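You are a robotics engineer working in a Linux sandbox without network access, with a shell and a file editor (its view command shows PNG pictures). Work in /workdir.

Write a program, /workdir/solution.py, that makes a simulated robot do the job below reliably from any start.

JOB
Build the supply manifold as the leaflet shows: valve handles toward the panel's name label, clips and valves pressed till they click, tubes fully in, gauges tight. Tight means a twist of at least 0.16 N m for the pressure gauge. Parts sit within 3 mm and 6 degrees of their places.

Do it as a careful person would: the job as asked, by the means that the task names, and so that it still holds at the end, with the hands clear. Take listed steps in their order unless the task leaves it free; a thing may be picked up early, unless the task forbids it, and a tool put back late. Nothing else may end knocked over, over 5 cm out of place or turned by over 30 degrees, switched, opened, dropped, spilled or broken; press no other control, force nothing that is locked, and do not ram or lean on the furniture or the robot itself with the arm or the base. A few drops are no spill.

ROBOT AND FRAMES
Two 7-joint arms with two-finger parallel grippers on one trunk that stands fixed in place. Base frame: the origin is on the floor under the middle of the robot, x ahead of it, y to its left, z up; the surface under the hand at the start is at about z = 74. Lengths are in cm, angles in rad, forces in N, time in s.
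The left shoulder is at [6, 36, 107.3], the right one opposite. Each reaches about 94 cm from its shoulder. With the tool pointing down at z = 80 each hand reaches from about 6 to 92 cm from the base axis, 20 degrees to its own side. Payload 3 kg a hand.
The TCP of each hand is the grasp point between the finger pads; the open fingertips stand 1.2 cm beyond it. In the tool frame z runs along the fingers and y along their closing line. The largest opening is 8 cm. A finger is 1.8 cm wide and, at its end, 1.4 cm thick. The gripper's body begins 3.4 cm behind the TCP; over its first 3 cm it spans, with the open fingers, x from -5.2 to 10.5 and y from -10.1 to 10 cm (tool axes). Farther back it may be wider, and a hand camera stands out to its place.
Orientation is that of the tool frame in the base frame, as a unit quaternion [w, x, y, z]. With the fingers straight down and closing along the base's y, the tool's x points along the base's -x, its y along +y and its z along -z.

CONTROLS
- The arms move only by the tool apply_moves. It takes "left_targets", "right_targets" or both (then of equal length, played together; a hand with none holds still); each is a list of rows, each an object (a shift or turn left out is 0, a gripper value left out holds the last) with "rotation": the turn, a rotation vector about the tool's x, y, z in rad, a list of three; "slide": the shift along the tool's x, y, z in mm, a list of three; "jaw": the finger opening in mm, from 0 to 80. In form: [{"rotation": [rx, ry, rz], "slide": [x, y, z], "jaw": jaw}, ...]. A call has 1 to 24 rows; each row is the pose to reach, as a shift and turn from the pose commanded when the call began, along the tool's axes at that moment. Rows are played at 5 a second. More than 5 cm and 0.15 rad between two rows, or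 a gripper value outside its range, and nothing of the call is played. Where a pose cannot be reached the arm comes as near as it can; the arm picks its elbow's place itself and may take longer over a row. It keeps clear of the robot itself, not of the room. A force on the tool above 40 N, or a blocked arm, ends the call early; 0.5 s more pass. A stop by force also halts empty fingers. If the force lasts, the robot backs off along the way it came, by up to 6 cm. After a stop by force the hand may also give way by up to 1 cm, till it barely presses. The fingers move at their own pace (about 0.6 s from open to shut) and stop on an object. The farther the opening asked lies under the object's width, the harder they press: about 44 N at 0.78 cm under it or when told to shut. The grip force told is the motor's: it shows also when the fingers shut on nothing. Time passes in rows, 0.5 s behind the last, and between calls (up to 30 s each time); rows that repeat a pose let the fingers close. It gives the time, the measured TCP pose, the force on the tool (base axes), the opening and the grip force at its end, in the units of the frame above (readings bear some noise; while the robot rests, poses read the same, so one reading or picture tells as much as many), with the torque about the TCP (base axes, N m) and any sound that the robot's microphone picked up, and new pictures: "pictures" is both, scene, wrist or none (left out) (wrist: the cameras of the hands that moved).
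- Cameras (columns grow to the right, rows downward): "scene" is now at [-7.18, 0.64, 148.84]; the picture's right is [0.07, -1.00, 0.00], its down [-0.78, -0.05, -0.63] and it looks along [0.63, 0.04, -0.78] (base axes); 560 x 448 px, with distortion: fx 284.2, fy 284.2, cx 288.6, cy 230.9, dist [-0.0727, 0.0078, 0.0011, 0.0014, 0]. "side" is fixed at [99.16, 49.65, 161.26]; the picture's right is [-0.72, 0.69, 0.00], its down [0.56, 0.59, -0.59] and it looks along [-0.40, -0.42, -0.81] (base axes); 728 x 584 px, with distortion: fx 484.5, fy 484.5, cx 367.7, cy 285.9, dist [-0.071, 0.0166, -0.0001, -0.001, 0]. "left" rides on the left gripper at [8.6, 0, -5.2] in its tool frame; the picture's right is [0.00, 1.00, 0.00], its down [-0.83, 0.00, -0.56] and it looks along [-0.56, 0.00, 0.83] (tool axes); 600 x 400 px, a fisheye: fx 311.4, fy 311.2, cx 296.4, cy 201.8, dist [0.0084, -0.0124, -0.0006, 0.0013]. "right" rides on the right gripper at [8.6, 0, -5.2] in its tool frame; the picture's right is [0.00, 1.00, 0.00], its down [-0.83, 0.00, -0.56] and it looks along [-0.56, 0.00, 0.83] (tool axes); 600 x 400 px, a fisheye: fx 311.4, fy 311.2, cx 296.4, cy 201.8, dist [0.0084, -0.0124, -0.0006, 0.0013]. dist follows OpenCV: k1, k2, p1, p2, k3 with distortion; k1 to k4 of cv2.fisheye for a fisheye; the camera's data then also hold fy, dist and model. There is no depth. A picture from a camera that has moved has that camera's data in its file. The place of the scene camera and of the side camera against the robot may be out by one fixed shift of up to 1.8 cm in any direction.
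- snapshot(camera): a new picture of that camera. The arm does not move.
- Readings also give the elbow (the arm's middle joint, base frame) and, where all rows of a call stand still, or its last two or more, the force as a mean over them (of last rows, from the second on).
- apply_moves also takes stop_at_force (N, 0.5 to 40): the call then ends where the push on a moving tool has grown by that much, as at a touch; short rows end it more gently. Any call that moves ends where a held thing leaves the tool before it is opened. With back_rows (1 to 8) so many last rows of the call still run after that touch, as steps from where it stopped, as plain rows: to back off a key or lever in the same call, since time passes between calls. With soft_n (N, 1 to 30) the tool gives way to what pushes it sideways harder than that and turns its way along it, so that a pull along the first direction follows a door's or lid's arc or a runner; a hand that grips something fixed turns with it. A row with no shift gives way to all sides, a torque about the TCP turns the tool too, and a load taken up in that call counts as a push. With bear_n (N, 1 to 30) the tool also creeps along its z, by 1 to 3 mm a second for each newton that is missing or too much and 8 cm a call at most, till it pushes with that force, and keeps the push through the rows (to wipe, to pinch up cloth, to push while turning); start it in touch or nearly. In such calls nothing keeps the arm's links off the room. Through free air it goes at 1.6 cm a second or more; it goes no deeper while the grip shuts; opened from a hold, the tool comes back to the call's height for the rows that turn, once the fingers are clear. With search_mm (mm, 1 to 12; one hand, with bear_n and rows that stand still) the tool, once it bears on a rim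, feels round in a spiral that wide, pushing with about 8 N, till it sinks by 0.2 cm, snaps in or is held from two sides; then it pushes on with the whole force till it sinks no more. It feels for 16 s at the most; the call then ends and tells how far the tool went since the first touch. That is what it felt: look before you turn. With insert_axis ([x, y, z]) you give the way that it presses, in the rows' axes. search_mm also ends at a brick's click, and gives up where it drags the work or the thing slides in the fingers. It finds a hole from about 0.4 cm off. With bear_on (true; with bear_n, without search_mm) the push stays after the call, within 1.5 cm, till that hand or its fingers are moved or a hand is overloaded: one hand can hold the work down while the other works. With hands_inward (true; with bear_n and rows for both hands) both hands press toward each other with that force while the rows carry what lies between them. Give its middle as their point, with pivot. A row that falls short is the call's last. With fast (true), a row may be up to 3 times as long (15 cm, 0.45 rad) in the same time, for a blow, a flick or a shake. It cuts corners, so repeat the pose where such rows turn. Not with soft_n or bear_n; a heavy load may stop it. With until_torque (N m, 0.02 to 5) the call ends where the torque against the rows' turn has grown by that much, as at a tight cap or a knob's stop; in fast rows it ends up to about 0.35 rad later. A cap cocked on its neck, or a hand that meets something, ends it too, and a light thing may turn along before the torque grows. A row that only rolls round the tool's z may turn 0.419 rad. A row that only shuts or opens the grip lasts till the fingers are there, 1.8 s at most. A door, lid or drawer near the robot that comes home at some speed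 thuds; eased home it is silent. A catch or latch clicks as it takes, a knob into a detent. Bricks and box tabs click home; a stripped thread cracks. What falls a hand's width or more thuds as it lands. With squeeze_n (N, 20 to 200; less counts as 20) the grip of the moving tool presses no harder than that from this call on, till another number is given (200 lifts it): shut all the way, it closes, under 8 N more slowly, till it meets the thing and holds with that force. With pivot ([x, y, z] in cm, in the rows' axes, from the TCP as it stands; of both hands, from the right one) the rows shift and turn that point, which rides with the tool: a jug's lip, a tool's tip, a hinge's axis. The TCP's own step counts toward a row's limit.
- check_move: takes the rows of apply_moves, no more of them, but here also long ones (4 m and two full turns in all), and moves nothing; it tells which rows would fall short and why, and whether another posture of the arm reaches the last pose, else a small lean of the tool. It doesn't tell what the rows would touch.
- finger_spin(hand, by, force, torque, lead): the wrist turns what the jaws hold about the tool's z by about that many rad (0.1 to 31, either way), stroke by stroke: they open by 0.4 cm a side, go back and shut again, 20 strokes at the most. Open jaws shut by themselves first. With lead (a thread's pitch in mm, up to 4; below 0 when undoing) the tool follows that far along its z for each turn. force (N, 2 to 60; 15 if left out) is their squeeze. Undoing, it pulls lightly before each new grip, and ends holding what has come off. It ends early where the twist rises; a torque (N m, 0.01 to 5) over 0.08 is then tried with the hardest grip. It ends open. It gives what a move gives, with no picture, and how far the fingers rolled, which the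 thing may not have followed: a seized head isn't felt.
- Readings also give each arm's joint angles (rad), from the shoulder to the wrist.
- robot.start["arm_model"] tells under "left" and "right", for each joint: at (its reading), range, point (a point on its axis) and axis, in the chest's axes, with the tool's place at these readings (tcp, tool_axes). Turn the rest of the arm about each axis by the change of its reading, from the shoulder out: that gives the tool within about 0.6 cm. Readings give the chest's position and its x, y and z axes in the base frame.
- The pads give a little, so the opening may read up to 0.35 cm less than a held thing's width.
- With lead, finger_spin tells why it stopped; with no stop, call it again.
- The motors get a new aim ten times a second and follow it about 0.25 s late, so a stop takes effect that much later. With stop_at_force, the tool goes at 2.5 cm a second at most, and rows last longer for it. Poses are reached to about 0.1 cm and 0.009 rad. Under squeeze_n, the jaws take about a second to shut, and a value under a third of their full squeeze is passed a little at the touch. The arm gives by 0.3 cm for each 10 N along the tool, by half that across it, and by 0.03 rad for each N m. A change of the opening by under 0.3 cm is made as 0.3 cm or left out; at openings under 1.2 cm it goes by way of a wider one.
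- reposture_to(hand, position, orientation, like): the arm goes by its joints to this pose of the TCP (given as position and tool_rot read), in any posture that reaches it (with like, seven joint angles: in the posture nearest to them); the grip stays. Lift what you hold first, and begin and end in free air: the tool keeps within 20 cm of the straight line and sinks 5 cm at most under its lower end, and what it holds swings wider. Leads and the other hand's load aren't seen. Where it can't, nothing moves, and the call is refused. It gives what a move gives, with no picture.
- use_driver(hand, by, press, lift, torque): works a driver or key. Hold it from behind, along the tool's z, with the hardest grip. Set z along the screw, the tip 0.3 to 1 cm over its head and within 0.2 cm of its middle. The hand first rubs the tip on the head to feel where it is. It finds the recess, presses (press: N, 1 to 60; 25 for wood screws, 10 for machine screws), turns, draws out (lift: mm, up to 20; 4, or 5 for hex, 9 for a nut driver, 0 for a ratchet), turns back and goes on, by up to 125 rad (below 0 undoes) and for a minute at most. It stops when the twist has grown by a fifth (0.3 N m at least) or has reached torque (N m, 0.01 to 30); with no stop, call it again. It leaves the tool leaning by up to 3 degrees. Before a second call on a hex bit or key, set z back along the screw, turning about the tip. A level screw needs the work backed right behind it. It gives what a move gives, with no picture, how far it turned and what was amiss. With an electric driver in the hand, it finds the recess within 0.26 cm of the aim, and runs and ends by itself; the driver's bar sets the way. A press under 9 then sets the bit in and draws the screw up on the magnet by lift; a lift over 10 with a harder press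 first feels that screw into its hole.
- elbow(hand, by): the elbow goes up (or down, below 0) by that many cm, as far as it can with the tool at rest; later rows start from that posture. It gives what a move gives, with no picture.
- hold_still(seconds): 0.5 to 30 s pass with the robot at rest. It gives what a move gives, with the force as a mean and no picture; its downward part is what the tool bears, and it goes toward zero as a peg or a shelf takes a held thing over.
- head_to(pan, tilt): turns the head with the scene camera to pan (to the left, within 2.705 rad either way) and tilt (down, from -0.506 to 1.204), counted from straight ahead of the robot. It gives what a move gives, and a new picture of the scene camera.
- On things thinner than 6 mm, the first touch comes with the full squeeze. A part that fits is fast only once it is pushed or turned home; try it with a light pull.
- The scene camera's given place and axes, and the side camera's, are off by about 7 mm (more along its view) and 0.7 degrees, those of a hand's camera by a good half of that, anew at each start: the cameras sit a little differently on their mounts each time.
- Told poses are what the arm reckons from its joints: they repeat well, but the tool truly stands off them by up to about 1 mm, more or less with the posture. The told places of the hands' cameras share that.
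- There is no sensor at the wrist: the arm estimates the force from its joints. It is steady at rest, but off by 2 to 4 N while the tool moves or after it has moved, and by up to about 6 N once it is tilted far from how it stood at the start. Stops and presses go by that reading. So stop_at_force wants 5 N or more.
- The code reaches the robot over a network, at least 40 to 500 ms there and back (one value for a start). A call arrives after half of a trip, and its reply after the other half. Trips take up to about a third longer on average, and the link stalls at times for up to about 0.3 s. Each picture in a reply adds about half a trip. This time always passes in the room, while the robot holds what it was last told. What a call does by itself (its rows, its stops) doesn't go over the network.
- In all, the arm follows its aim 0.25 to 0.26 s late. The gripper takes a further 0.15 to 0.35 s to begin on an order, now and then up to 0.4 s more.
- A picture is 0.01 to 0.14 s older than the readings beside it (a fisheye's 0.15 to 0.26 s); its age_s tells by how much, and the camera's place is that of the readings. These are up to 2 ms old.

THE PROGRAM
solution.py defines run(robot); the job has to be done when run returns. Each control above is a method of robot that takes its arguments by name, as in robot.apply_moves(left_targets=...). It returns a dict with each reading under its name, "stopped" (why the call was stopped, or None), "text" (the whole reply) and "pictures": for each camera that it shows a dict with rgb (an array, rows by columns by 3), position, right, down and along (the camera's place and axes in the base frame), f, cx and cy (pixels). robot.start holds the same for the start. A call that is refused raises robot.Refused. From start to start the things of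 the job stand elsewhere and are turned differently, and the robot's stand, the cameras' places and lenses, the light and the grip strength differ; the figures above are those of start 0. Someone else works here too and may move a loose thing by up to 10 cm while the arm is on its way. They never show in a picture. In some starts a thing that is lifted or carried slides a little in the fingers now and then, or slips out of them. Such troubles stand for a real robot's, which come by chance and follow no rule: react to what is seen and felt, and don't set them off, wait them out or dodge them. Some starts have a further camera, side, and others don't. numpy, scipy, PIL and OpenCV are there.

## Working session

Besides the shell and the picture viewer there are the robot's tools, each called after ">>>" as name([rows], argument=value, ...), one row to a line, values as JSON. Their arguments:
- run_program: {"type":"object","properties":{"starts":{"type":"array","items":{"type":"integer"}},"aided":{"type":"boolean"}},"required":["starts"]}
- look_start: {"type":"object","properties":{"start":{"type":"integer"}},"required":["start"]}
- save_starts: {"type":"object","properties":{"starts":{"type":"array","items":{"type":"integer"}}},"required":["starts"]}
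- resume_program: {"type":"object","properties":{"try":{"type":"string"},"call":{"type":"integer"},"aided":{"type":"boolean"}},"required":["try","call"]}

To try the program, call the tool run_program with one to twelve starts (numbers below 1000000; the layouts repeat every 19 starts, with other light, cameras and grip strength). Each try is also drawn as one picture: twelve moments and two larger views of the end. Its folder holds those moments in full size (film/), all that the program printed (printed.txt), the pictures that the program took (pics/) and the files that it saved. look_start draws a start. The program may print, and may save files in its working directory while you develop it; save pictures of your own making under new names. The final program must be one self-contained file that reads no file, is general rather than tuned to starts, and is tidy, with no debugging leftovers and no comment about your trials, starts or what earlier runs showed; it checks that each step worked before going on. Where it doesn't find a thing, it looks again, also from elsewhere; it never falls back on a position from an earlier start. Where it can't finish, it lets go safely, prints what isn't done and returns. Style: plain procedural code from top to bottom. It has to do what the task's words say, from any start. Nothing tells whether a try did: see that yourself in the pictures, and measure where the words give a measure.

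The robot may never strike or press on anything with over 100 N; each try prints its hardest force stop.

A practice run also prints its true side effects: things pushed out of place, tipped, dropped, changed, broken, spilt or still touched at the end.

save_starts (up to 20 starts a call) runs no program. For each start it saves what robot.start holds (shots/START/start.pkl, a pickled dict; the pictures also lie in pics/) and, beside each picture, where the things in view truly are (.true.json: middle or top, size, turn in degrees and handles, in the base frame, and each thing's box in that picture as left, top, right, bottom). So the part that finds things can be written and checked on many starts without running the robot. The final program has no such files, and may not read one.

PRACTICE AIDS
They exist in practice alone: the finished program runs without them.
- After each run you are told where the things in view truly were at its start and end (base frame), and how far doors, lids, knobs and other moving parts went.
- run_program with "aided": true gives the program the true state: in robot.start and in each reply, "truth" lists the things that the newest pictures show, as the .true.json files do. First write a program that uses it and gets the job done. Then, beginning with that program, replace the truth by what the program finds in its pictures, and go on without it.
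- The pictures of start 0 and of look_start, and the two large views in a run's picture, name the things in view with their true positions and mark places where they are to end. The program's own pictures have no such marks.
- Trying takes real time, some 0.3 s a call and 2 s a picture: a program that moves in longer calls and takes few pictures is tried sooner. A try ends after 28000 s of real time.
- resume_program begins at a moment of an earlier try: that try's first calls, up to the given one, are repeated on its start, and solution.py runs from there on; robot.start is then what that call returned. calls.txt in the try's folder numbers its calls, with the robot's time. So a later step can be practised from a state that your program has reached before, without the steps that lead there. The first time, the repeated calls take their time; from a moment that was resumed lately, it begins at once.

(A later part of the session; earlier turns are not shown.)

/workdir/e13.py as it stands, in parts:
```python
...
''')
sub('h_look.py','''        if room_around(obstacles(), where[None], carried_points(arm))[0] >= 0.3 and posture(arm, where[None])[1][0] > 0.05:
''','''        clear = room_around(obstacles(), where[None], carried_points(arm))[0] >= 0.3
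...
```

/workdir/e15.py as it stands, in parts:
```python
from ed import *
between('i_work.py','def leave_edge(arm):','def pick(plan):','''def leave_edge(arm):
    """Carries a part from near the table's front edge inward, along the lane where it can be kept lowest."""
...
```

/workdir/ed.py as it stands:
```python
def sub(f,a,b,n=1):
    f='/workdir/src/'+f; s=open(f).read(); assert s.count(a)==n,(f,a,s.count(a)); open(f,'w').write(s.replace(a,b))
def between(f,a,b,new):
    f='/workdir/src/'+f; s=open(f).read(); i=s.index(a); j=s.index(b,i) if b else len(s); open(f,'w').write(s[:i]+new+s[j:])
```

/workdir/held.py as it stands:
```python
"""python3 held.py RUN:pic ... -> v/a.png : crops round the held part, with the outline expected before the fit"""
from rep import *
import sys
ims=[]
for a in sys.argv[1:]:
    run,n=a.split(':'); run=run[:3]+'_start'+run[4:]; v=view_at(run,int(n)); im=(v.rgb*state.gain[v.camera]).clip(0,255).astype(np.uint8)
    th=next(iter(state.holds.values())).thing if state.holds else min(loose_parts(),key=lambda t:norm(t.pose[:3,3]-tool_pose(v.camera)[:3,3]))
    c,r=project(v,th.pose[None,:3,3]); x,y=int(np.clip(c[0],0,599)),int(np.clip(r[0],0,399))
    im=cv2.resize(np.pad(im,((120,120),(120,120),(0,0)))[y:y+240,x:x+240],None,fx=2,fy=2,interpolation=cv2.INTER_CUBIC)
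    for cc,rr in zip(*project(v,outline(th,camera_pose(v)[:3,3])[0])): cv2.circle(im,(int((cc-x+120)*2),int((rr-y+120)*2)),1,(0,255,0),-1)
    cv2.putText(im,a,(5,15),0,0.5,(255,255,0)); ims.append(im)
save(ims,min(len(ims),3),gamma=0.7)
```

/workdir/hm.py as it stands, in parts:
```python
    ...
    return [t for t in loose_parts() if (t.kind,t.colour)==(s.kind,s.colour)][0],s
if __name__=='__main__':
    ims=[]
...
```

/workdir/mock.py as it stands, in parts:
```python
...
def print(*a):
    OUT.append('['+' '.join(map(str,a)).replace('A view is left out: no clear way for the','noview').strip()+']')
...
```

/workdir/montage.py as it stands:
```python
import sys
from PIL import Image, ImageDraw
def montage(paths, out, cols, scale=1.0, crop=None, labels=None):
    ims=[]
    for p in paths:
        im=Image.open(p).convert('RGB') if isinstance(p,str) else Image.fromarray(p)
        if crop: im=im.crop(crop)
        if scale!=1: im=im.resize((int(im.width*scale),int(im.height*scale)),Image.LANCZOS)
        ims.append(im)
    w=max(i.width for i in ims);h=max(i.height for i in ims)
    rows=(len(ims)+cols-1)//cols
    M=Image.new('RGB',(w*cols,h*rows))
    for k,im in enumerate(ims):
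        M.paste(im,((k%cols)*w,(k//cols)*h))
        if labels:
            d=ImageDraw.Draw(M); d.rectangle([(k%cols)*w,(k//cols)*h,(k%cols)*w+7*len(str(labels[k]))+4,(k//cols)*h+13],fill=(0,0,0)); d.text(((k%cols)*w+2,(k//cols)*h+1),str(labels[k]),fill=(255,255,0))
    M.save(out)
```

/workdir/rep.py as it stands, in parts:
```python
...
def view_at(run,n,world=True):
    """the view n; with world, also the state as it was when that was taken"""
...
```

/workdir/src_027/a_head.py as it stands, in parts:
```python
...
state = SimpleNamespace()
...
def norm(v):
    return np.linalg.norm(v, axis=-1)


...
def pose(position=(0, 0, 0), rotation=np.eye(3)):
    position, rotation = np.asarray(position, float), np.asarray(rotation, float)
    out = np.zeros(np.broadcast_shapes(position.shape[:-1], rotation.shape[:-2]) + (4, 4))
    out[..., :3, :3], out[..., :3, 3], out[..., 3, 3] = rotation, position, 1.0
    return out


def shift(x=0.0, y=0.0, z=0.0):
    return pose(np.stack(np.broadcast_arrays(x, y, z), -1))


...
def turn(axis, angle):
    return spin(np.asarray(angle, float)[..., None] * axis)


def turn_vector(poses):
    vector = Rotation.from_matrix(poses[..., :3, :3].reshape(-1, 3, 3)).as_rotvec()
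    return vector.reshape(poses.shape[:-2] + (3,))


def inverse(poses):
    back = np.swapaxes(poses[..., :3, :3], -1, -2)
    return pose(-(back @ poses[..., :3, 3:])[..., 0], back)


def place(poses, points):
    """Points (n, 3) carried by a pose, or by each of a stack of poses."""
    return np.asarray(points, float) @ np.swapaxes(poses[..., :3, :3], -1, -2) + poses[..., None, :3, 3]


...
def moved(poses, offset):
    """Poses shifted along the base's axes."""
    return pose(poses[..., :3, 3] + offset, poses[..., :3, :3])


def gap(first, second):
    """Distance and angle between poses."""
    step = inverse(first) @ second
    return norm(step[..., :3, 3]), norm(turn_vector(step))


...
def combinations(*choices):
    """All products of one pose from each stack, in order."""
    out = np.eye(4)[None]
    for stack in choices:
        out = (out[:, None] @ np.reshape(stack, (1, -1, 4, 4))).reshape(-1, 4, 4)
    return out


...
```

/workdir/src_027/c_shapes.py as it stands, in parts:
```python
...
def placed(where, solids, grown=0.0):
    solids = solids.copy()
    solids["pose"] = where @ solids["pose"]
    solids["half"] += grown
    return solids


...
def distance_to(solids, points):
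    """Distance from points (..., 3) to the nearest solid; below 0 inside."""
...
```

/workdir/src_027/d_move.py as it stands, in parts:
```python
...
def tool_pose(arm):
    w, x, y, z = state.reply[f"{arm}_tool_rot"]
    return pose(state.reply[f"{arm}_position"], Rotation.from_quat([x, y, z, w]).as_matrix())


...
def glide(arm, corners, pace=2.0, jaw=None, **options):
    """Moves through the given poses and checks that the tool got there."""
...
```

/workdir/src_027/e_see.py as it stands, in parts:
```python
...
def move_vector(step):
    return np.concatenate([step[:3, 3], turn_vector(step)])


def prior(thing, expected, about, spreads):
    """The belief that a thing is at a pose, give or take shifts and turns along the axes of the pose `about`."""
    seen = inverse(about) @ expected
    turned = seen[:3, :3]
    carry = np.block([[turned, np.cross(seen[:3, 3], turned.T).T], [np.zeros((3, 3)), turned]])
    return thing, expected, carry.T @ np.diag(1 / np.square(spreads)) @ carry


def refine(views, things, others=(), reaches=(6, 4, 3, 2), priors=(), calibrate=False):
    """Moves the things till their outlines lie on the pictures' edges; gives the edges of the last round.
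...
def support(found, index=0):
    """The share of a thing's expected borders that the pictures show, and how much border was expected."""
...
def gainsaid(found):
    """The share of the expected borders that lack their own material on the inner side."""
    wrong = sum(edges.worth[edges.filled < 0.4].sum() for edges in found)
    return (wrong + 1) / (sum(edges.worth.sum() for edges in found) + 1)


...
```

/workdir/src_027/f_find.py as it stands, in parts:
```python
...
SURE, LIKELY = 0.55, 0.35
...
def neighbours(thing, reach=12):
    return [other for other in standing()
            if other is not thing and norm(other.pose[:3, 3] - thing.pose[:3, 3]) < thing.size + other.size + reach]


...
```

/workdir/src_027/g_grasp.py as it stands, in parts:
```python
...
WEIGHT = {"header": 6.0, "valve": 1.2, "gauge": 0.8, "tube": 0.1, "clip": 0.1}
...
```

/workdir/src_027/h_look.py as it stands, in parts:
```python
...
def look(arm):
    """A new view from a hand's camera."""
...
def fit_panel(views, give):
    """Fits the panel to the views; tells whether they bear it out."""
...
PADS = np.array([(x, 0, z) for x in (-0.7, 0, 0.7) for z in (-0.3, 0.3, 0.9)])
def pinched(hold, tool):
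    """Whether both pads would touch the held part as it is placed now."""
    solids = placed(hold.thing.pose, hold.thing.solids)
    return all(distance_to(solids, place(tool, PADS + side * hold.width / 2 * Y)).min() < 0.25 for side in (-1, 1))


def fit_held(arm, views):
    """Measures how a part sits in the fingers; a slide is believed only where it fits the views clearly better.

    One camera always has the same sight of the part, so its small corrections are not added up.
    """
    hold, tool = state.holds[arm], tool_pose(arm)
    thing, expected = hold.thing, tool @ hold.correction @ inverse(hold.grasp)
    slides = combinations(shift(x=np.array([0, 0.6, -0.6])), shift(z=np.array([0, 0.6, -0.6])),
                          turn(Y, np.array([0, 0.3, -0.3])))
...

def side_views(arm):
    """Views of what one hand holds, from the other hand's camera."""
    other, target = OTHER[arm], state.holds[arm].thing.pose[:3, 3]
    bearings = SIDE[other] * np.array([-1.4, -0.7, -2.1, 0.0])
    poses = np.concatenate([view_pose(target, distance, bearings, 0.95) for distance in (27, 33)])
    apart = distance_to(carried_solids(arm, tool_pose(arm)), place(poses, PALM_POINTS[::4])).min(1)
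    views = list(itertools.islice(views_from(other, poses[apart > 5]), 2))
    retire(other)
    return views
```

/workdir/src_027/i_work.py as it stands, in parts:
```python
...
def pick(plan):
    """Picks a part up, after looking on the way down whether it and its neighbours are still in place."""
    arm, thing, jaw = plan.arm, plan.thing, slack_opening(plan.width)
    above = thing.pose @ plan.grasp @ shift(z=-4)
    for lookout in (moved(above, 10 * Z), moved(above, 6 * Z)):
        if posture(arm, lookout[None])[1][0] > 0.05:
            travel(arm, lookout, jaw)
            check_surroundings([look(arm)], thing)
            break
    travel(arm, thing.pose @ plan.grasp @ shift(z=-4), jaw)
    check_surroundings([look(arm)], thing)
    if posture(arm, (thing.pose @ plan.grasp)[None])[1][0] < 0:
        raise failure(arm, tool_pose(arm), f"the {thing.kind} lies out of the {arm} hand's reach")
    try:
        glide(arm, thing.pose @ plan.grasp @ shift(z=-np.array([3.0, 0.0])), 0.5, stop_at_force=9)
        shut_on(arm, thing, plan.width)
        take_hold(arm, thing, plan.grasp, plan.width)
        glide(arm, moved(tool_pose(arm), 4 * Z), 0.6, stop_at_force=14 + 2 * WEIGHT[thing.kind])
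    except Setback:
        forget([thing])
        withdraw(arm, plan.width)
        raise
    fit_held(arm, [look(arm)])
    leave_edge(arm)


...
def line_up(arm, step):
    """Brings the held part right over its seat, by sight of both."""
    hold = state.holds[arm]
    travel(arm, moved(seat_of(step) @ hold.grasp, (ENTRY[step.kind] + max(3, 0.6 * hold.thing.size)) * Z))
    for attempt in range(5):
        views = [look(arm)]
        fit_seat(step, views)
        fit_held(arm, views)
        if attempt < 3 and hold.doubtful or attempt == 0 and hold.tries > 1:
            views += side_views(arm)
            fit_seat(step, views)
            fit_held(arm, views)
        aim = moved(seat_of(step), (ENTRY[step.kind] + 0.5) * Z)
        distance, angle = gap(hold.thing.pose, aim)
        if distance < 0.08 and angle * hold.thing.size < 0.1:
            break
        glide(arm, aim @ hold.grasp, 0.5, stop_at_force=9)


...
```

```bash
cd /workdir && cat > e28.py <<'EOF'
from ed import *
between('h_look.py','def fit_held(arm, views):','def side_views(arm):','''def has_slid(first, second):
    distance, angle = gap(first, second)
    return distance + 3 * angle > 0.55


def fit_held(arm, views):
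    """Measures how a part sits in the fingers; a slide is believed only where it fits the views clearly better.

    One camera always has the same sight of the part, so later fits do not build on what it alone has shown.
    """
    hold, tool = state.holds[arm], tool_pose(arm)
    thing, last, expected = hold.thing, hold.thing.pose, tool @ hold.correction @ inverse(hold.grasp)
    slides = combinations(shift(x=np.array([0, 0.6, -0.6])), shift(z=np.array([0, 0.6, -0.6])),
                          turn(Y, np.array([0, 0.3, -0.3])))
    slides = sorted(slides, key=lambda slide: norm(move_vector(slide) * [1, 1, 1, 2, 2, 2]))
    starts = [last] * int(has_slid(expected, last)) + [tool @ slide @ inverse(tool) @ expected for slide in slides]
    cases = [(expected, [0.12, 0.04, 0.06, 0.02, 0.025 + 0.005 * WEIGHT[thing.kind], 0.02], (12, 9, 7, 5, 4, 4), 0.0)]
    cases += [(start, [0.3, 0.05, 0.3, 0.04, 0.15, 0.04], (16, 12, 9, 7, 5, 4, 4), 0.12) for start in starts]
    tried = [(0.25, last)]
    for thing.pose, spreads, reaches, handicap in cases:
        found = refine(views, [thing], neighbours(thing, 25), reaches, [prior(thing, thing.pose, tool, spreads)])
        tried.append(((support(found)[0] - handicap) * pinched(hold, tool), thing.pose))
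        if not handicap and gainsaid(found) < 0.11:
            # Nothing speaks of a slide, even if the part's borders do not show against what is behind it.
            tried.append((0.45, expected if has_slid(expected, last) else last))
            break
        if tried[-1][0] > SURE:
            break
    thing.support, thing.pose = max(tried, key=lambda entry: entry[0])
    hold.grasp = inverse(thing.pose) @ tool
    hold.correction = np.eye(4) if len(views) > 1 else inverse(tool) @ expected @ hold.grasp
    hold.doubtful = len(views) == 1 and (hold.doubtful or has_slid(expected, thing.pose) or thing.support < 0.45)


''')
sub('i_work.py','''    fit_held(arm, [look(arm)])
    glide(arm, moved(goal @ hold.grasp, 1.0 * Z), 0.8)
''','''    views = [look(arm)]
    fit_held(arm, views)
    if hold.doubtful:
        fit_held(arm, views + side_views(arm))
    glide(arm, moved(goal @ hold.grasp, 1.0 * Z), 0.8)
''')
sub('i_work.py','if attempt < 3 and hold.doubtful or attempt == 0 and hold.tries > 1:','if hold.doubtful or attempt == 0 and hold.tries > 1:')
EOF
python3 e28.py; cat lib.py | head -30; grep -n "pic 3[12][0-9]" runs/027_start514/log.txt | head -20
```

```text
"""dev: loads the solution's parts into this module"""
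import glob as _g, os as _o
for _f in sorted(_g.glob('/workdir/src/[a-w]_*.py')):
    exec(compile(open(_f).read(),_f,'exec'))
import json,pickle,glob,time,sys
from PIL import Image
from montage import montage
def load_pic(path):
    d=json.load(open(path[:-4]+'.json')); d['rgb']=np.array(Image.open(path).convert('RGB')); d['path']=path
    return d
def truth_of(n):
    for cam in ('scene','side','left','right'):
        p=f'/workdir/shots/{n%19}/pics/000_{cam}.true.json'
        if _o.path.exists(p):
            t=json.load(open(p))['things']
            if len(t)>=16: return t
    return json.load(open(f'/workdir/shots/{n%19}/pics/000_scene.true.json'))['things']
PAL=np.array([(40,140,60),(235,205,160),(255,170,0),(255,0,255),(255,0,0),(0,60,255),(0,0,0),(255,255,255),(128,128,128)],float)
def reset():
    state.mount={k:np.eye(4) for k in ('left','right','scene')}; state.gain={}
    state.table=np.array([box((80,0,73),(90,150,2),'green')],SOLID)
TOLD=frame((8.68,0,-5.11),(-0.563,0,0.8265),Y)
def run_views(run):
    """views of a run that saved shots.pkl"""
    d=f'/workdir/runs/{run}'
    S=pickle.load(open(d+'/shots.pkl','rb'))
    fs=[f for f in sorted(glob.glob(d+'/pics/*.png')) if ('left' in f or 'right' in f) and '/000_' not in f]
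    pics=[load_pic(f) for f in fs]; views=[]
    for s in S:
        p=min(pics,key=lambda p:norm(np.subtract(p['position'],s['position']))+norm(np.subtract(p['along'],s['along']))) if 'rgb' not in s else s
487:  #313 look right pic 314
496:  #320 look right pic 321
500:  #322 look right pic 323
506:  #324 look left pic 325
514:  #328 look right pic 329
```

```bash
cd /workdir && awk '/look .* pic 31[0-9]/{p=1} /look .* pic 34[0-9]/{p=0} p' runs/027_start514/log.txt | grep -v '^  #[0-9]* [0-9.]* [a-z_]* [lr] ' | cut -c1-200 | head -50; cat src/e_see.py | sed -n 150,303p
```

```text
  #313 look right pic 314
fit_held: clip sup 0.74 moved in tool [-0.12 -0.   -0.05] r[-0.  -0.1  0.1] now [63.58 -1.5  98.02] r[ 63.6 -72.2  69. ] T?
hand_over: DONE
  #320 look right pic 321
fit_panel: sup 0.91/126 moved [0.04 0.07 0.01] r[-0.  0.  0.]
fit_held: clip sup 0.54 moved in tool [-0.05  0.   -0.02] r[ 0.2 -0.2  0.2] now [69.32 -5.67 84.49] r[-0.2 -0.2  4.7] T?
  #322 look right pic 323
fit_panel: sup 0.89/121 moved [ 0.    0.02 -0.01] r[ 0. -0.  0.]
fit_held: clip sup 0.44 moved in tool [ 0.16 -0.01  0.17] r[  0.3 -17.4   0.1] now [69.31 -5.43 81.81] r[  0.3 -17.6   4.6] DOUBT T?
!! travel: no clear way for the left hand
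!! travel: no clear way for the left hand
  #324 look left pic 325
!! travel: no clear way for the left hand
side_views: 1
fit_panel: sup 0.79/290 moved [ 0.09  0.   -0.01] r[-0.   0.  -0.1]
fit_held: clip sup 0.58 moved in tool [-0.08 -0.    0.01] r[ 0.  -0.7 -0.4] now [69.34 -5.45 81.77] r[  0.3 -18.    4.8] T?
  #328 look right pic 329
fit_panel: sup 0.89/123 moved [-0.06 -0.05  0.01] r[ 0.  -0.   0.1]
fit_held: clip sup 0.90 moved in tool [-0.56 -0.    0.16] r[-0.8  4.4 -0.4] now [69.85 -5.34 81.56] r[1.  4.2 5.2] DOUBT T?
!! travel: no clear way for the left hand
!! travel: no clear way for the left hand
!! travel: no clear way for the left hand
!! travel: no clear way for the left hand
  #331 look left pic 332
!! travel: no clear way for the left hand
side_views: 1
fit_panel: sup 0.77/288 moved [ 0.07  0.   -0.01] r[-0.   0.  -0.1]
fit_held: clip sup 0.85 moved in tool [ 0.18 -0.   -0.11] r[-0.5  5.3 -0.9] now [69.66 -5.37 81.7 ] r[1.5 9.3 6. ] T?
  #334 look right pic 335
fit_panel: sup 0.89/117 moved [-0.11  0.06  0.03] r[-0.  -0.   0.1]
fit_held: clip sup 0.65 moved in tool [-0.13  0.   -0.  ] r[ 0.3  0.7 -0.3] now [69.61 -5.49 81.86] r[-0.7  1.   5.3] T?
  #336 look right pic 337
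fit_panel: sup 0.87/116 moved [0.03 0.   0.  ] r[-0.  -0.   0.1]
fit_held: clip sup 0.67 moved in tool [-0.02  0.    0.01] r[0.2 0.4 0.6] now [69.32 -5.4  81.99] r[-0.3  0.1  4.4] T?
line_up: DONE

def scenery(things):
    """The solids of the things and of the table, and the index of each thing's first solid."""
    solids = [placed(thing.pose, thing.solids) for thing in things] + [state.table]
    return np.concatenate(solids), np.cumsum([0] + [len(own) for own in solids])


def expected_edges(view, things, solids, firsts):
    """The borders between materials that the things should show in a view."""
    eye = camera_pose(view)[:3, 3]
    outlines = [outline(thing, eye) for thing in things]
    points, normals, owners = (np.concatenate(part) for part in zip(*outlines))
    which = np.repeat(np.arange(len(things)), [len(part[0]) for part in outlines])
    owners = owners + firsts[which]
    pixel = norm(points - eye) / view.lens["f"]
    keep = np.all([in_sight(view, points + way * pixel[:, None] * normals, things) for way in (-4, 4)], 0)
    points, normals, owners, which, pixel = (part[keep] for part in (points, normals, owners, which, pixel))
    aside, solids = 1.3 * pixel[:, None] * normals, np.concatenate([solids, screens(view, things)])
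    depth, first = cast(solids, eye, unit(np.concatenate([points - aside, points + aside]) - eye))
    (_, depth), (inner, outer) = depth.reshape(2, -1), first.reshape(2, -1)
    inside, outside = solids["colour"][owners], np.where(outer < 0, len(COLOURS) - 1, solids["colour"][outer])
    keep = (inner == owners) & (inside != outside) & (inside < len(COLOURS) - 1) & (depth > norm(points - eye) - 0.5)
    # White looks like wood in the shade, so its border with black is looked for from the black side.
    swap = (inside == COLOURS.index("white")) & (outside == COLOURS.index("black"))
    inside[swap], outside[swap], normals[swap] = outside[swap], inside[swap], -normals[swap]
    spacing = np.array([thing.spacing for thing in things])[which]
    edges = dict(points=points, normals=normals, which=which, owners=owners, pixel=pixel, inside=inside,
                 outside=outside, worth=np.minimum(spacing / pixel / 6, 1.0))
    return SimpleNamespace(view=view, **{name: part[keep] for name, part in edges.items()})


def find_edges(edges, reach):
    """Looks across each expected border for the real one: its offset in pixels, and how clear it is."""
    view, steps, every = edges.view, np.arange(-reach - 3, reach + 4), np.arange(len(edges.points))
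    across = edges.pixel[:, None] * edges.normals
    columns, rows = project(view, edges.points[:, None] + steps[:, None] * across[:, None])
    light = np.float32(2) * sample(view.light, columns, rows)
    height, width = view.rgb.shape[:2]
    spots = np.clip(np.rint(rows).astype(int), 0, height - 1), np.clip(np.rint(columns).astype(int), 0, width - 1)
    inside, outside = (view.shares[(*spots, colour[:, None])] / 255 for colour in (edges.inside, edges.outside))
    outside[edges.outside == len(COLOURS) - 1] = 0.7
    count = 2 * reach + 1
    before = np.maximum(inside[:, :count], inside[:, 1:count + 1])
    after = 1 - np.minimum(inside[:, 5:-1], inside[:, 6:])
    fitting = before * after * (0.4 + 0.6 * np.maximum(outside[:, 5:-1], outside[:, 6:]))
    fitting *= (spots[0][:, 6:] % (height - 1) > 0) & (spots[1][:, 6:] % (width - 1) > 0)
    change = norm(light[:, 3:-1] - light[:, 1:-3])
    peak, contrast = change[:, 1:-1], change[:, 1:-1] / np.sqrt(4 * light[:, 3:-3].mean(2) + 100)
    clear = fitting * (peak >= change[:, :-2]) * (peak > change[:, 2:]) * contrast / (contrast + 10)
    best = (clear * np.sqrt(contrast) * np.exp(-(steps[3:-3] / reach) ** 2)).argmax(1)
    left, middle, right = (change[every, best + step] for step in range(3))
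    edges.offsets = best - reach + np.clip(0.5 * (right - left) / np.maximum(2 * middle - left - right, 1e-6), -1, 1)
    edges.clear, edges.filled = clear[every, best], inside[:, max(reach - 2, 0):reach + 2].max(1)


def small_move(step):
    return moved(spin(step[3:]), step[:3])


def move_vector(step):
    return np.concatenate([step[:3, 3], turn_vector(step)])


def prior(thing, expected, about, spreads):
    """The belief that a thing is at a pose, give or take shifts and turns along the axes of the pose `about`."""
    seen = inverse(about) @ expected
    turned = seen[:3, :3]
    carry = np.block([[turned, np.cross(seen[:3, 3], turned.T).T], [np.zeros((3, 3)), turned]])
    return thing, expected, carry.T @ np.diag(1 / np.square(spreads)) @ carry


def refine(views, things, others=(), reaches=(6, 4, 3, 2), priors=(), calibrate=False):
    """Moves the things till their outlines lie on the pictures' edges; gives the edges of the last round.

    Each view may give a little, as the arm's reckoning does; with `calibrate`, the cameras' places on their
    mounts are fitted as well.
    """
    first_view, first_mount = len(things), len(things) + len(views)
    size, found = 6 * (first_mount + len(ARMS)), []
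    for reach in reaches:
        solids, firsts = scenery([*things, *others])
        found = [expected_edges(view, things, solids, firsts) for view in views]
        slopes, measured = [], [edges for edges in found if len(edges.points)]
        for edges in measured:
            find_edges(edges, reach)
            number, camera = [view is edges.view for view in views].index(True), camera_pose(edges.view)
            own, shake = np.zeros((len(edges.points), 6)), -leverage(camera, edges.points, edges.normals)
            for index, thing in enumerate(things):
                its = edges.which == index
                own[its] = leverage(thing.pose, edges.points[its], edges.normals[its])
            values = np.concatenate([own, shake, shake * calibrate], 1) / edges.pixel[:, None]
            starts = np.broadcast_arrays(edges.which, first_view + number, first_mount + ARMS.index(edges.view.camera))
            columns = 6 * np.stack(starts, 1)[..., None] + np.arange(6)
            entries = values.ravel(), columns.ravel(), 18 * np.arange(len(own) + 1)
            slopes.append(sparse.csr_matrix(entries, (len(own), size)))
        if not slopes:
            break
        spreads = [[1.5] * 3 + [0.4] * 3] * len(things) + [VIEW_SPREAD] * len(views) + [MOUNT_SPREAD] * len(ARMS)
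        strayed = [np.zeros(6)] * len(things) + [move_vector(view.nudge) for view in views]
        strayed += [move_vector(state.mount[arm]) * calibrate for arm in ARMS]
        blocks = [np.diag(1 / np.square(spread)) for spread in spreads]
        for thing, expected, block in priors:
            index = [thing is other for other in things].index(True)
            blocks[index], strayed[index] = block, move_vector(inverse(expected) @ thing.pose)
        stiffness, strayed = block_diag(*blocks), np.concatenate(strayed)
        slope, offsets = sparse.vstack(slopes, "csr"), np.concatenate([edges.offsets for edges in measured])
        trust, step = np.concatenate([edges.clear * edges.worth for edges in measured]) / 0.5 ** 2, np.zeros(size)
        for scale in (reach, reach / 2, reach / 3):
            weighted = (sparse.diags(trust / (1 + ((offsets - slope @ step) / scale) ** 2) ** 2) @ slope).T
            step = np.linalg.solve((weighted @ slope).toarray() + stiffness, weighted @ offsets - stiffness @ strayed)
        for edges, slope in zip(measured, slopes):
            edges.offsets = edges.offsets - slope @ step
        moves = [small_move(part) for part in step.reshape(-1, 6)]
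        for thing, move in zip(things, moves):
            thing.pose = thing.pose @ move
        for view, move in zip(views, moves[len(things):]):
            view.nudge = view.nudge @ move
        for arm, move in zip(ARMS, moves[-2:]):
            state.mount[arm] = state.mount[arm] @ move
    return [edges for edges in found if len(edges.points)]


def leverage(where, points, normals):
    """How far points go along their normals for small shifts and turns about a pose's own axes."""
    points, normals = (points - where[:3, 3]) @ where[:3, :3], normals @ where[:3, :3]
    return np.concatenate([normals, np.cross(points, normals)], 1)


def support(found, index=0):
    """The share of a thing's expected borders that the pictures show, and how much border was expected."""
    seen = expected = 0.0
    for edges in found:
        own, astray = edges.which == index, edges.offsets / np.maximum(1.3, 0.07 / edges.pixel)
        seen += (edges.worth * np.minimum(edges.clear / 0.4, 1) / (1 + astray ** 4))[own].sum()
        expected += edges.worth[own].sum()
    return seen / (expected + 1), expected


def gainsaid(found):
    """The share of the expected borders that lack their own material on the inner side."""
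    wrong = sum(edges.worth[edges.filled < 0.4].sum() for edges in found)
    return (wrong + 1) / (sum(edges.worth.sum() for edges in found) + 1)


def bareness(views, thing):
    """The share of a thing's place in the views that shows bare table or wood instead."""
    solids, firsts = scenery([thing, *neighbours(thing)])
    points, bare = place(thing.pose, thing.points), []
    for view in views:
        eye = camera_pose(view)[:3, 3]
        first = cast(solids, eye, unit(points - eye))[1]
        shown = in_sight(view, points, [thing]) & (first >= 0) & (first < firsts[1])
        bare += list(sample(view.shares, *project(view, points[None]))[0, shown, :2].sum(1) / 255)
    return sum(bare) / (len(bare) + 5)
```

```bash
cd /workdir && cat > refit.py <<'EOF'
"""python3 refit.py 027_514 321 323 323,325 : replays fit_held over groups of pictures, carrying the hold"""
from rep import *
np.set_printoptions(suppress=True,precision=2)
def replay(run,groups):
    run=run[:3]+'_start'+run[4:]; keep=None
    for g in groups:
        ns=[int(n) for n in g.split(',')]
        view_at(run,ns[-1]); arm=next(iter(state.holds)); hold=state.holds[arm]
        views=[]
        for n in ns:
            v=view_at(run,n,False); v.loads=[(hold.thing,s) for _,s in v.loads]; views.append(v)
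        if keep is None: keep=dict(grasp=hold.grasp,correction=np.eye(4),doubtful=False); first=hold.grasp
        vars(hold).update(keep); hold.thing.pose=tool_pose(arm)@inverse(hold.grasp)
        fit_panel(views,0.3); fit_held(arm,views)
        d=inverse(hold.grasp)@first
        print(run,g,hold.thing.kind,'sup %.2f'%hold.thing.support,'from first',d[:3,3],np.degrees(turn_vector(d)),'DOUBT'*bool(hold.doubtful))
        keep=dict(grasp=hold.grasp,correction=hold.correction,doubtful=hold.doubtful)
if __name__=='__main__': replay(sys.argv[1],sys.argv[2:])
EOF
export OMP_NUM_THREADS=1 OPENBLAS_NUM_THREADS=1; python3 refit.py 027_514 321 323 323,325 329 329,332; python3 refit.py 027_531 961 967 967,969,971 974 974,976,978 981 983 985; grep -n "look .* pic 2[67][0-9]\|fit_held\|side_views" runs/027_start516/log.txt | awk '/pic 26/{p=1} /pic 28/{p=0} p' | cut -c1-170 | head -14
```

```text
027_start514 321 clip sup 0.55 from first [-0.06 -0.   -0.03] [ 0.21 -0.27  0.27] 
027_start514 323 clip sup 0.43 from first [ 0.09 -0.01  0.17] [  0.5  -18.23   0.4 ] DOUBT
027_start514 323,325 clip sup 0.51 from first [ 0.14 -0.    0.02] [ 0.24 -7.51 -0.11] 
027_start514 329 clip sup 0.90 from first [-0.16 -0.    0.05] [-0.56 -3.99 -0.53] 
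027_start514 329,332 clip sup 0.92 from first [-0.15 -0.    0.06] [-0.4  -3.99 -0.4 ] 
027_start531 961 valve sup 0.48 from first [ 0.47 -0.01  0.04] [  0.39 -15.59  -0.17] DOUBT
027_start531 967 valve sup 0.63 from first [ 0.29 -0.08  0.09] [-0.51 -1.51 -0.84] DOUBT
027_start531 967,969,971 valve sup 0.75 from first [ 0.22 -0.06  0.17] [-0.64 -1.45  0.62] 
027_start531 974 valve sup 0.64 from first [ 0.27 -0.06  0.14] [ 0.65 -0.44  0.96] 
027_start531 974,976,978 valve sup 0.62 from first [ 0.21 -0.06  0.19] [-0.55 -2.    0.4 ] 
027_start531 981 valve sup 0.64 from first [ 0.24 -0.08  0.15] [-0.28 -0.89 -0.41] 
027_start531 983 valve sup 0.63 from first [ 0.15 -0.09  0.16] [-0.27 -0.52 -0.11] 
027_start531 985 valve sup 0.65 from first [ 0.2  -0.08  0.18] [-0.11 -0.8  -0.16] 
420:  #260 look left pic 261
426:  #265 look left pic 266
427:fit_held: gauge sup 0.25 moved in tool [ 0. -0.  0.] r[0. 0. 0.] now [71.83 37.94 81.09] r[   1.3   -0.1 -116. ] DOUBT T[err [ 0.11  0.12 -1.69] dyaw 157 tilt 1/1 z 7
432:  #268 look left pic 269
435:fit_held: gauge sup 0.32 moved in tool [0.34 0.07 0.67] r[  1.6 -20.8   0.8] now [54.08 -5.13 85.85] r[-23.2  -4.2 -89.8] DOUBT T[err [-0.12  0.05 -1.15] dyaw 158 til
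438:  #271 look right pic 272
441:  #273 look right pic 274
443:side_views: 2
446:fit_held: gauge sup 0.40 moved in tool [-0.69  0.01  1.12] r[ 0.3 19.   0.1] now [54.07 -5.15 84.78] r[ -2.9   1.7 -90.6] T[err [-0.15  0.05 -0.08] dyaw 156 tilt 3/2 
448:  #276 look left pic 277
451:fit_held: gauge sup 0.45 moved in tool [-0.  0.  0.] r[-0. -0.  0.] now [54.55 -5.16 83.87] r[  0.3   0.  -90.2] T[err [-0.11  0.12 -0.07] dyaw 157 tilt 0/1 z 83.8]
453:  #278 look left pic 279
456:fit_held: gauge sup 0.45 moved in tool [0. 0. 0.] r[-0.  0. -0.] now [54.54 -5.2  83.83] r[ -0.   -0.3 -89.6] T[err [-0.07  0.09 -0.13] dyaw 156 tilt 0/2 z 83.7]
465:fit_held: gauge sup 0.93 moved in tool [ 0.    0.03 -0.03] r[-0.  1. -0.] now [54.13 -5.18 82.77] r[  1.2  -0.2 -90.8] T[err [-0.    0.15  0.04] dyaw 153 tilt 1/1 z 8
```

```bash
cd /workdir && export OMP_NUM_THREADS=1 OPENBLAS_NUM_THREADS=1; python3 refit.py 027_516 266 269 269,272,274 277 279; python3 -c "
from ed import *
sub('h_look.py','shift(z=np.array([0, 0.6, -0.6])),','shift(z=np.array([0, 0.6, -0.6, 1.4])),')"; python3 refit.py 027_516 266 269 269,272,274 277 279; python3 held.py 027_516:266 027_516:269 027_516:274
```

```text
027_start516 266 gauge sup 0.25 from first [ 0. -0.  0.] [-0.  0.  0.] DOUBT
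027_start516 269 gauge sup 0.31 from first [0.46 0.09 0.46] [  1.28 -24.25   1.62] DOUBT
027_start516 269,272,274 gauge sup 0.37 from first [-0.19  0.04  1.64] [ 1.67 -1.79 -0.  ] 
027_start516 277 gauge sup 0.45 from first [-0.19  0.04  1.64] [ 1.67 -1.79 -0.  ] 
027_start516 279 gauge sup 0.45 from first [-0.19  0.04  1.64] [ 1.67 -1.79 -0.  ] 
027_start516 266 gauge sup 0.25 from first [ 0. -0.  0.] [-0.  0.  0.] DOUBT
027_start516 269 gauge sup 0.31 from first [0.46 0.09 0.46] [  1.28 -24.25   1.62] DOUBT
027_start516 269,272,274 gauge sup 0.37 from first [-0.19  0.04  1.64] [ 1.67 -1.79 -0.  ] 
027_start516 277 gauge sup 0.45 from first [-0.19  0.04  1.64] [ 1.67 -1.79 -0.  ] 
027_start516 279 gauge sup 0.45 from first [-0.19  0.04  1.64] [ 1.67 -1.79 -0.  ] 
```

View /workdir/v/a.png

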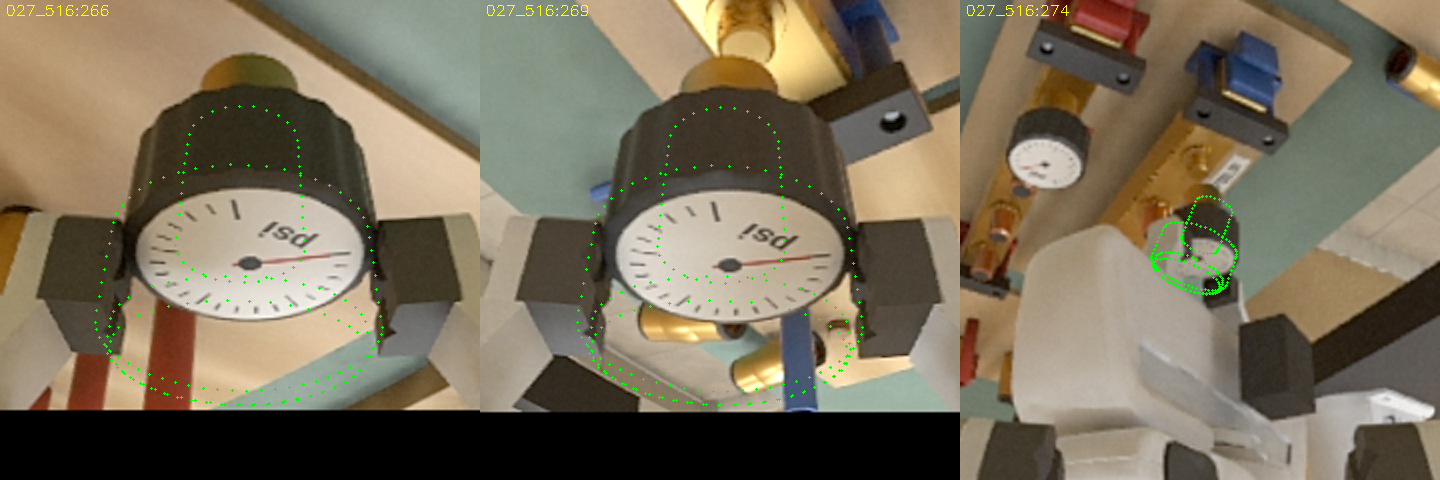

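```bash
cd /workdir && export OMP_NUM_THREADS=1 OPENBLAS_NUM_THREADS=1; cat > hyp.py <<'EOF'
from refit import *
import lib, rep
def run_h(run,groups):
    _p=lib.pinched; _s=lib.support; last={}
    def support2(found,index=0):
        r=_s(found,index); last['s']=r[0]; last['g']=gainsaid(found); return r
    def pinched2(hold,tool):
        r=_p(hold,tool); d=inverse(tool)@hold.thing.pose@hold.grasp
        solids=placed(hold.thing.pose,hold.thing.solids)
        print('   sup %.2f gain %.2f'%(last['s'],last['g']),r,np.round([distance_to(solids, place(tool, PADS + side * hold.width / 2 * Y)).min() for side in (-1,1)],2),d[:3,3],np.degrees(turn_vector(d)))
        return r
    lib.support=support2; lib.pinched=pinched2
    replay(run,groups)
run_h(sys.argv[1],sys.argv[2:])
EOF
python3 hyp.py 027_516 266 | sort -k2 -r | head -12
```

```text
027_start516 266 gauge sup 0.25 from first [ 0. -0.  0.] [-0.  0.  0.] DOUBT
   sup 0.96 gain 0.02 False [0.33 0.18] [-0.11  0.09  1.83] [ 0.75 -1.42 -1.99]
   sup 0.96 gain 0.02 False [0.32 0.19] [-0.11  0.09  1.83] [ 0.75 -1.42 -1.72]
   sup 0.96 gain 0.01 False [0.33 0.16] [-0.09  0.1   1.81] [ 0.75 -1.46  2.43]
   sup 0.95 gain 0.01 False [0.33 0.18] [-0.09  0.1   1.83] [ 0.73 -1.45  2.01]
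   sup 0.95 gain 0.01 False [0.33 0.17] [-0.09  0.1   1.82] [ 0.76 -1.42  1.2 ]
   sup 0.95 gain 0.01 False [0.33 0.17] [-0.09  0.1   1.82] [ 0.75 -1.45  1.88]
   sup 0.95 gain 0.01 False [0.33 0.17] [-0.09  0.1   1.82] [ 0.72 -1.47  3.07]
   sup 0.95 gain 0.01 False [0.33 0.16] [-0.1   0.1   1.81] [ 0.77 -1.44  1.87]
   sup 0.95 gain 0.01 False [0.32 0.18] [-0.11  0.09  1.82] [ 0.78 -1.42 -0.77]
   sup 0.95 gain 0.01 False [0.32 0.18] [-0.1   0.09  1.83] [ 0.73 -1.46  1.73]
   sup 0.95 gain 0.01 False [0.32 0.17] [-0.1   0.09  1.82] [ 0.8  -1.42  0.  ]
```

```bash
cd /workdir && export OMP_NUM_THREADS=1 OPENBLAS_NUM_THREADS=1; python3 -c "
from ed import *
sub('h_look.py','for z in (-0.3, 0.3, 0.9)])','for z in (-0.3, 0.45, 1.2)])')
sub('h_look.py','.min() < 0.25 for side in (-1, 1))','.min() < 0.35 for side in (-1, 1))')"; python3 refit.py 027_516 266 269 269,272,274 277 279;  python3 refit.py 027_514 321 323 323,325; python3 refit.py 027_522 255; python3 refit.py 027_523 681;  python3 refit.py 027_519 761; grep -n "look .* pic 2[45][0-9]\|fit_held\|side_views\|set_down\|plan_step" runs/027_start522/log.txt | awk '/pic 24/{p=1} /pic 26/{p=0} p' | cut -c1-250 | head -14; grep -n "def gainsaid" -A4 src/e_see.py
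```

```text
027_start516 266 gauge sup 0.83 from first [-0.1   0.09  1.82] [ 0.8  -1.42  0.  ] DOUBT
027_start516 269 gauge sup 0.79 from first [-0.06  0.11  1.78] [ 0.91 -1.28 -0.04] DOUBT
027_start516 269,272,274 gauge sup 0.79 from first [-0.1   0.07  1.74] [ 0.96 -1.36 -0.01] 
027_start516 277 gauge sup 0.93 from first [-0.08  0.1   1.78] [ 0.82 -1.06 -0.03] 
027_start516 279 gauge sup 0.94 from first [-0.08  0.1   1.79] [ 0.92 -1.2  -0.04] 
027_start514 321 clip sup 0.55 from first [-0.06 -0.   -0.03] [ 0.21 -0.27  0.27] 
027_start514 323 clip sup 0.43 from first [ 0.09 -0.01  0.17] [  0.5  -18.23   0.4 ] DOUBT
027_start514 323,325 clip sup 0.51 from first [ 0.14 -0.    0.02] [ 0.24 -7.51 -0.11] 
027_start522 255 tube sup 0.69 from first [-0.87 -0.01  0.28] [ -0.26 -21.6   -0.22] DOUBT
027_start523 681 valve sup 0.53 from first [-0.1  -0.03 -0.17] [  1.02 -13.21   0.85] DOUBT
027_start519 761 valve sup 0.55 from first [-0.54 -0.12 -0.24] [-5.98 17.56 -0.52] DOUBT
386:  #242 look right pic 243
389:  #244 look right pic 245
395:  #249 look right pic 250
396:fit_held: tube sup 0.67 moved in tool [-0.04  0.04 -0.  ] r[ 0.8 -3.4  0.7] now [ 63.52 -39.11  82.6 ] r[ -0.7   5.9 172.8] T[err [-0.09 -0.03 -0.05] dyaw -97 tilt 4/1 z 82.6]
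403:  #254 look right pic 255
404:fit_held: tube sup 0.32 moved in tool [-0.86 -0.02  0.27] r[ -0.4 -21.8  -0.7] now [57.43 34.01 81.06] r[  4.   26.7 126.1] DOUBT T[err [-2.   -0.   -0.55] dyaw -81 tilt 22/4 z 81.7]
411:set_down: DONE
501:plan_step: 0.3s cost 1.5 clip at [ 59.49 -32.91  75.49] r[  0.   -0.  -52.8] right w1.80 grasp [-0. -0.  1.] r[-127.3  127.3    0. ] lean 0 way None mounting True goal [ 64.63 -24.73  80.45] r[  0.    0.1 -89.1]
513:fit_held: clip sup 0.84 moved in tool [-0.02  0.04 -0.01] r[ 0.2 -0.1  0.2] now [ 59.42 -32.87  79.42] r[  0.1  -0.  -53.4] T?
520:fit_held: clip sup 0.80 moved in tool [ 0.02 -0.01  0.03] r[-0.1  0.  -0.1] now [ 64.57 -24.75  84.33] r[  0.3   0.1 -88.6] T?
524:fit_held: clip sup 0.79 moved in tool [-0.01 -0.01 -0.02] r[0.1 0.3 0.3] now [ 64.58 -24.71  81.99] r[ -0.5  -0.2 -89.3] T?
536:fit_held: clip sup 0.70 moved in tool [-0.01  0.   -0.01] r[-0.1 -0.2  0.3] now [ 64.66 -24.75  80.4 ] r[ -0.1  -0.2 -89.6] T?
544:plan_step: 2.5s cost 4.9 gauge at [81.38 15.57 77.08] r[ -0.1   0.1 -11.6] left w4.16 grasp [0.  0.  1.4] r[  68.9 -166.3    0. ] lean 0 way None mounting False goal [51.   -8.   76.16] r[  0.   0. 135.]
556:fit_held: gauge sup 0.89 moved in tool [-0.02 -0.01  0.05] r[0.2 0.4 0. ] now [81.4  15.68 81.06] r[ -0.3   0.5 -11.6] T[err [-0.13  0.01  0.04] dyaw -167 tilt 1/0 z 81.1]
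288:def gainsaid(found):
289-    """The share of the expected borders that lack their own material on the inner side."""
290-    wrong = sum(edges.worth[edges.filled < 0.4].sum() for edges in found)
291-    return (wrong + 1) / (sum(edges.worth.sum() for edges in found) + 1)
292-
```

```bash
cd /workdir && export OMP_NUM_THREADS=1 OPENBLAS_NUM_THREADS=1; python3 hyp.py 027_522 255 | head -5;  python3 held.py 027_522:250 027_522:255 027_523:681
```

```text
   sup 0.18 gain 0.86 True [ 0.01 -0.01] [-0.04 -0.02 -0.01] [ 0.42 -0.46  0.19]
   sup 0.19 gain 0.86 True [ 0.03 -0.04] [-0.06 -0.01 -0.02] [-1.15 -7.1  -0.93]
   sup 0.24 gain 0.83 True [ 0.01 -0.01] [-0.22 -0.02  0.07] [-0.54 -3.39 -0.47]
   sup 0.48 gain 0.02 True [ 0.03 -0.02] [-0.86 -0.01  0.28] [ -0.18 -21.84  -0.34]
   sup 0.22 gain 0.84 True [ 0.03 -0.02] [-0.28 -0.02  0.1 ] [-0.77 -5.1  -1.1 ]
```

View /workdir/v/a.png

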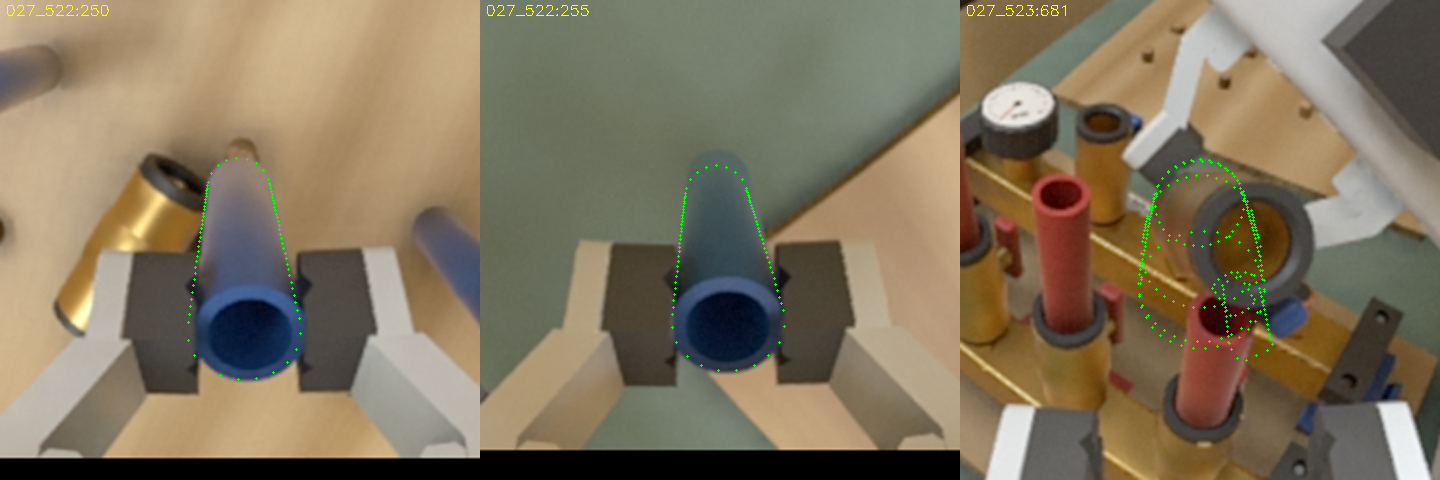

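```bash
cd /workdir && awk '/look .* pic 337/{p=1} /look .* pic 47[0-9]/{p=0} p' runs/027_start514/log.txt | grep -v '^  #' | grep -v 'no clear way' | cut -c1-260 | head -60
```

```text
fit_panel: sup 0.87/116 moved [0.03 0.   0.  ] r[-0.  -0.   0.1]
fit_held: clip sup 0.67 moved in tool [-0.02  0.    0.01] r[0.2 0.4 0.6] now [69.32 -5.4  81.99] r[-0.3  0.1  4.4] T?
line_up: DONE
fit_held: clip sup 0.90 moved in tool [ 0.27 -0.    0.02] r[-0.5 -1.3  0.1] now [68.18 -5.44 80.37] r[ 0.3 -1.7  4.2] T?
fit_panel: sup 0.90/124 moved [-0.   -0.03 -0.01] r[-0.   0.  -0.1]
sits_on_seat: False sup 0.95/68 off [-1.41  0.21 -0.03] r[-0.5 -1.4 -1.5] T? panel T[err [-0.01  0.08  0.04] dyaw -0 tilt 0/0 z 77.4]
fit_panel: sup 0.77/1345 moved [ 0.   -0.09  0.03] r[-0.   0.  -0.1]
sits_on_seat: False sup 0.87/187 off [-1.47  0.21 -0.07] r[-0.  -0.9 -1.3] T? panel T[err [ 0.   -0.02  0.07] dyaw -0 tilt 0/0 z 77.4]
!! mount: the clip does not sit as it should
!! advance: the clip does not sit as it should
== checkpoint 362
plan_step: 0.4s cost 1.3 clip at [67.9  -5.48 80.38] r[-0.  -1.   3.6] right w5.80 grasp [-0.    0.    0.35] r[  0. 180.   0.] lean 1 way None mounting True goal [69.38 -5.56 80.46] r[-0.1 -0.   4.9]
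astray: t0.57/12 g0.84/43 c0.84/43 | [0.05 0.05 0.02] r[-0.3  1.7 -0. ]
astray: g0.57/13 c0.77/70 | [-0.05 -0.01 -0.04] r[-0.2  1.1 -0.4]
!! pick: the right hand did not get to its aim (stopped in row 7 (right hand): the held thing left the tool; the commanded pose is now the measured one)
!! advance: the right hand did not get to its aim (stopped in row 7 (right hand): the held thing left the tool; the commanded pose is now the measured one)
fit_panel: sup 0.78/1371 moved [ 0.01 -0.07 -0.02] r[-0.  -0.   0.1]
astray: t0.95/54 t0.96/56 t0.78/102 t0.91/25 t0.68/55 t0.75/88 g0.85/143 g0.81/70 v0.72/68 v0.73/67 v0.68/137 v0.50/68 v0.67/155 v0.72/24 | [-0.04 -0.12  0.  ] r[0.  0.1 0. ] [-0.06 -0.11 -0.01] r[ 0.   0.1 -0. ] [-0.08 -0.01  0.  ] r[-0.1  0.2 -0. ] [-0.02 -0
astray:  | 
fit_panel: sup 0.79/5083 moved [0.06 0.01 0.04] r[ 0. -0.  0.]
astray: t0.85/488 t0.87/471 t0.82/471 t0.81/451 t0.82/469 t0.85/499 g0.84/624 g0.79/519 v0.82/666 v0.81/680 v0.74/867 v0.70/781 v0.70/889 v0.69/637 | [ 0.05  0.12 -0.03] r[ 0.  -0.2 -0. ] [ 0.07  0.11 -0.02] r[-0.1 -0.2  0. ] [ 0.08 -0.02 -0.01] r[ 0.1 -0.2  0
astray: c0.38/132 | [-0.14  0.03  0.46] r[-33.6   1.6  -2.8]
search: lacking {}
== checkpoint 452
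plan_step: 0.3s cost 3.1 clip at [ 65.77 -71.32  74.59] r[  0.   -0.  -90.3] right w5.80 grasp [0.71 0.   0.97] r[  -0. -165.   -0.] lean 15 way None mounting True goal [69.46 -5.59 80.49] r[-0.1 -0.1  5. ]
astray: c0.56/40 | [ 0.21  0.   -0.  ] r[-0.   0.   0.5]
astray: c0.25/69 | [0.13 0.12 0.  ] r[ 0.  -0.  -2.2] GONE [('clip', array([ 66.1, -71.2,  74.6]))]
!! pick: a clip is no longer where it was
!! advance: a clip is no longer where it was
fit_panel: sup 0.67/53 moved [ 0.22 -0.11 -0.14] r[0.1 0.1 0.9]
astray: t0.72/26 t0.86/23 t0.68/36 g0.84/80 v0.73/103 v0.77/121 v0.06/1 v0.74/33 | [0. 0. 0.] r[0. 0. 0.] [0. 0. 0.] r[0. 0. 0.] [ 0.15 -0.07  0.01] r[-0.1  0.3  0. ] [0. 0. 0.] r[0. 0. 0.] [0.16 0.   0.02] r[0.  0.1 0. ] [ 0.15 -0.06  0.  ] r[0.1 0.1 0. ] [ 0
astray: c0.45/37 | [-0.41  0.02 -0.34] r[  0.5 -38.4  -0.5]
search: lacking {}
== checkpoint 468
plan_step: 0.3s cost 1.9 clip at [ 35.92 -51.18  74.59] r[  0.   -0.  179.8] right w5.80 grasp [-0.26  0.    0.97] r[178.5   0.   23.5] lean 15 way None mounting True goal [69.74 -5.5  80.33] r[0.  0.  5.9]
```

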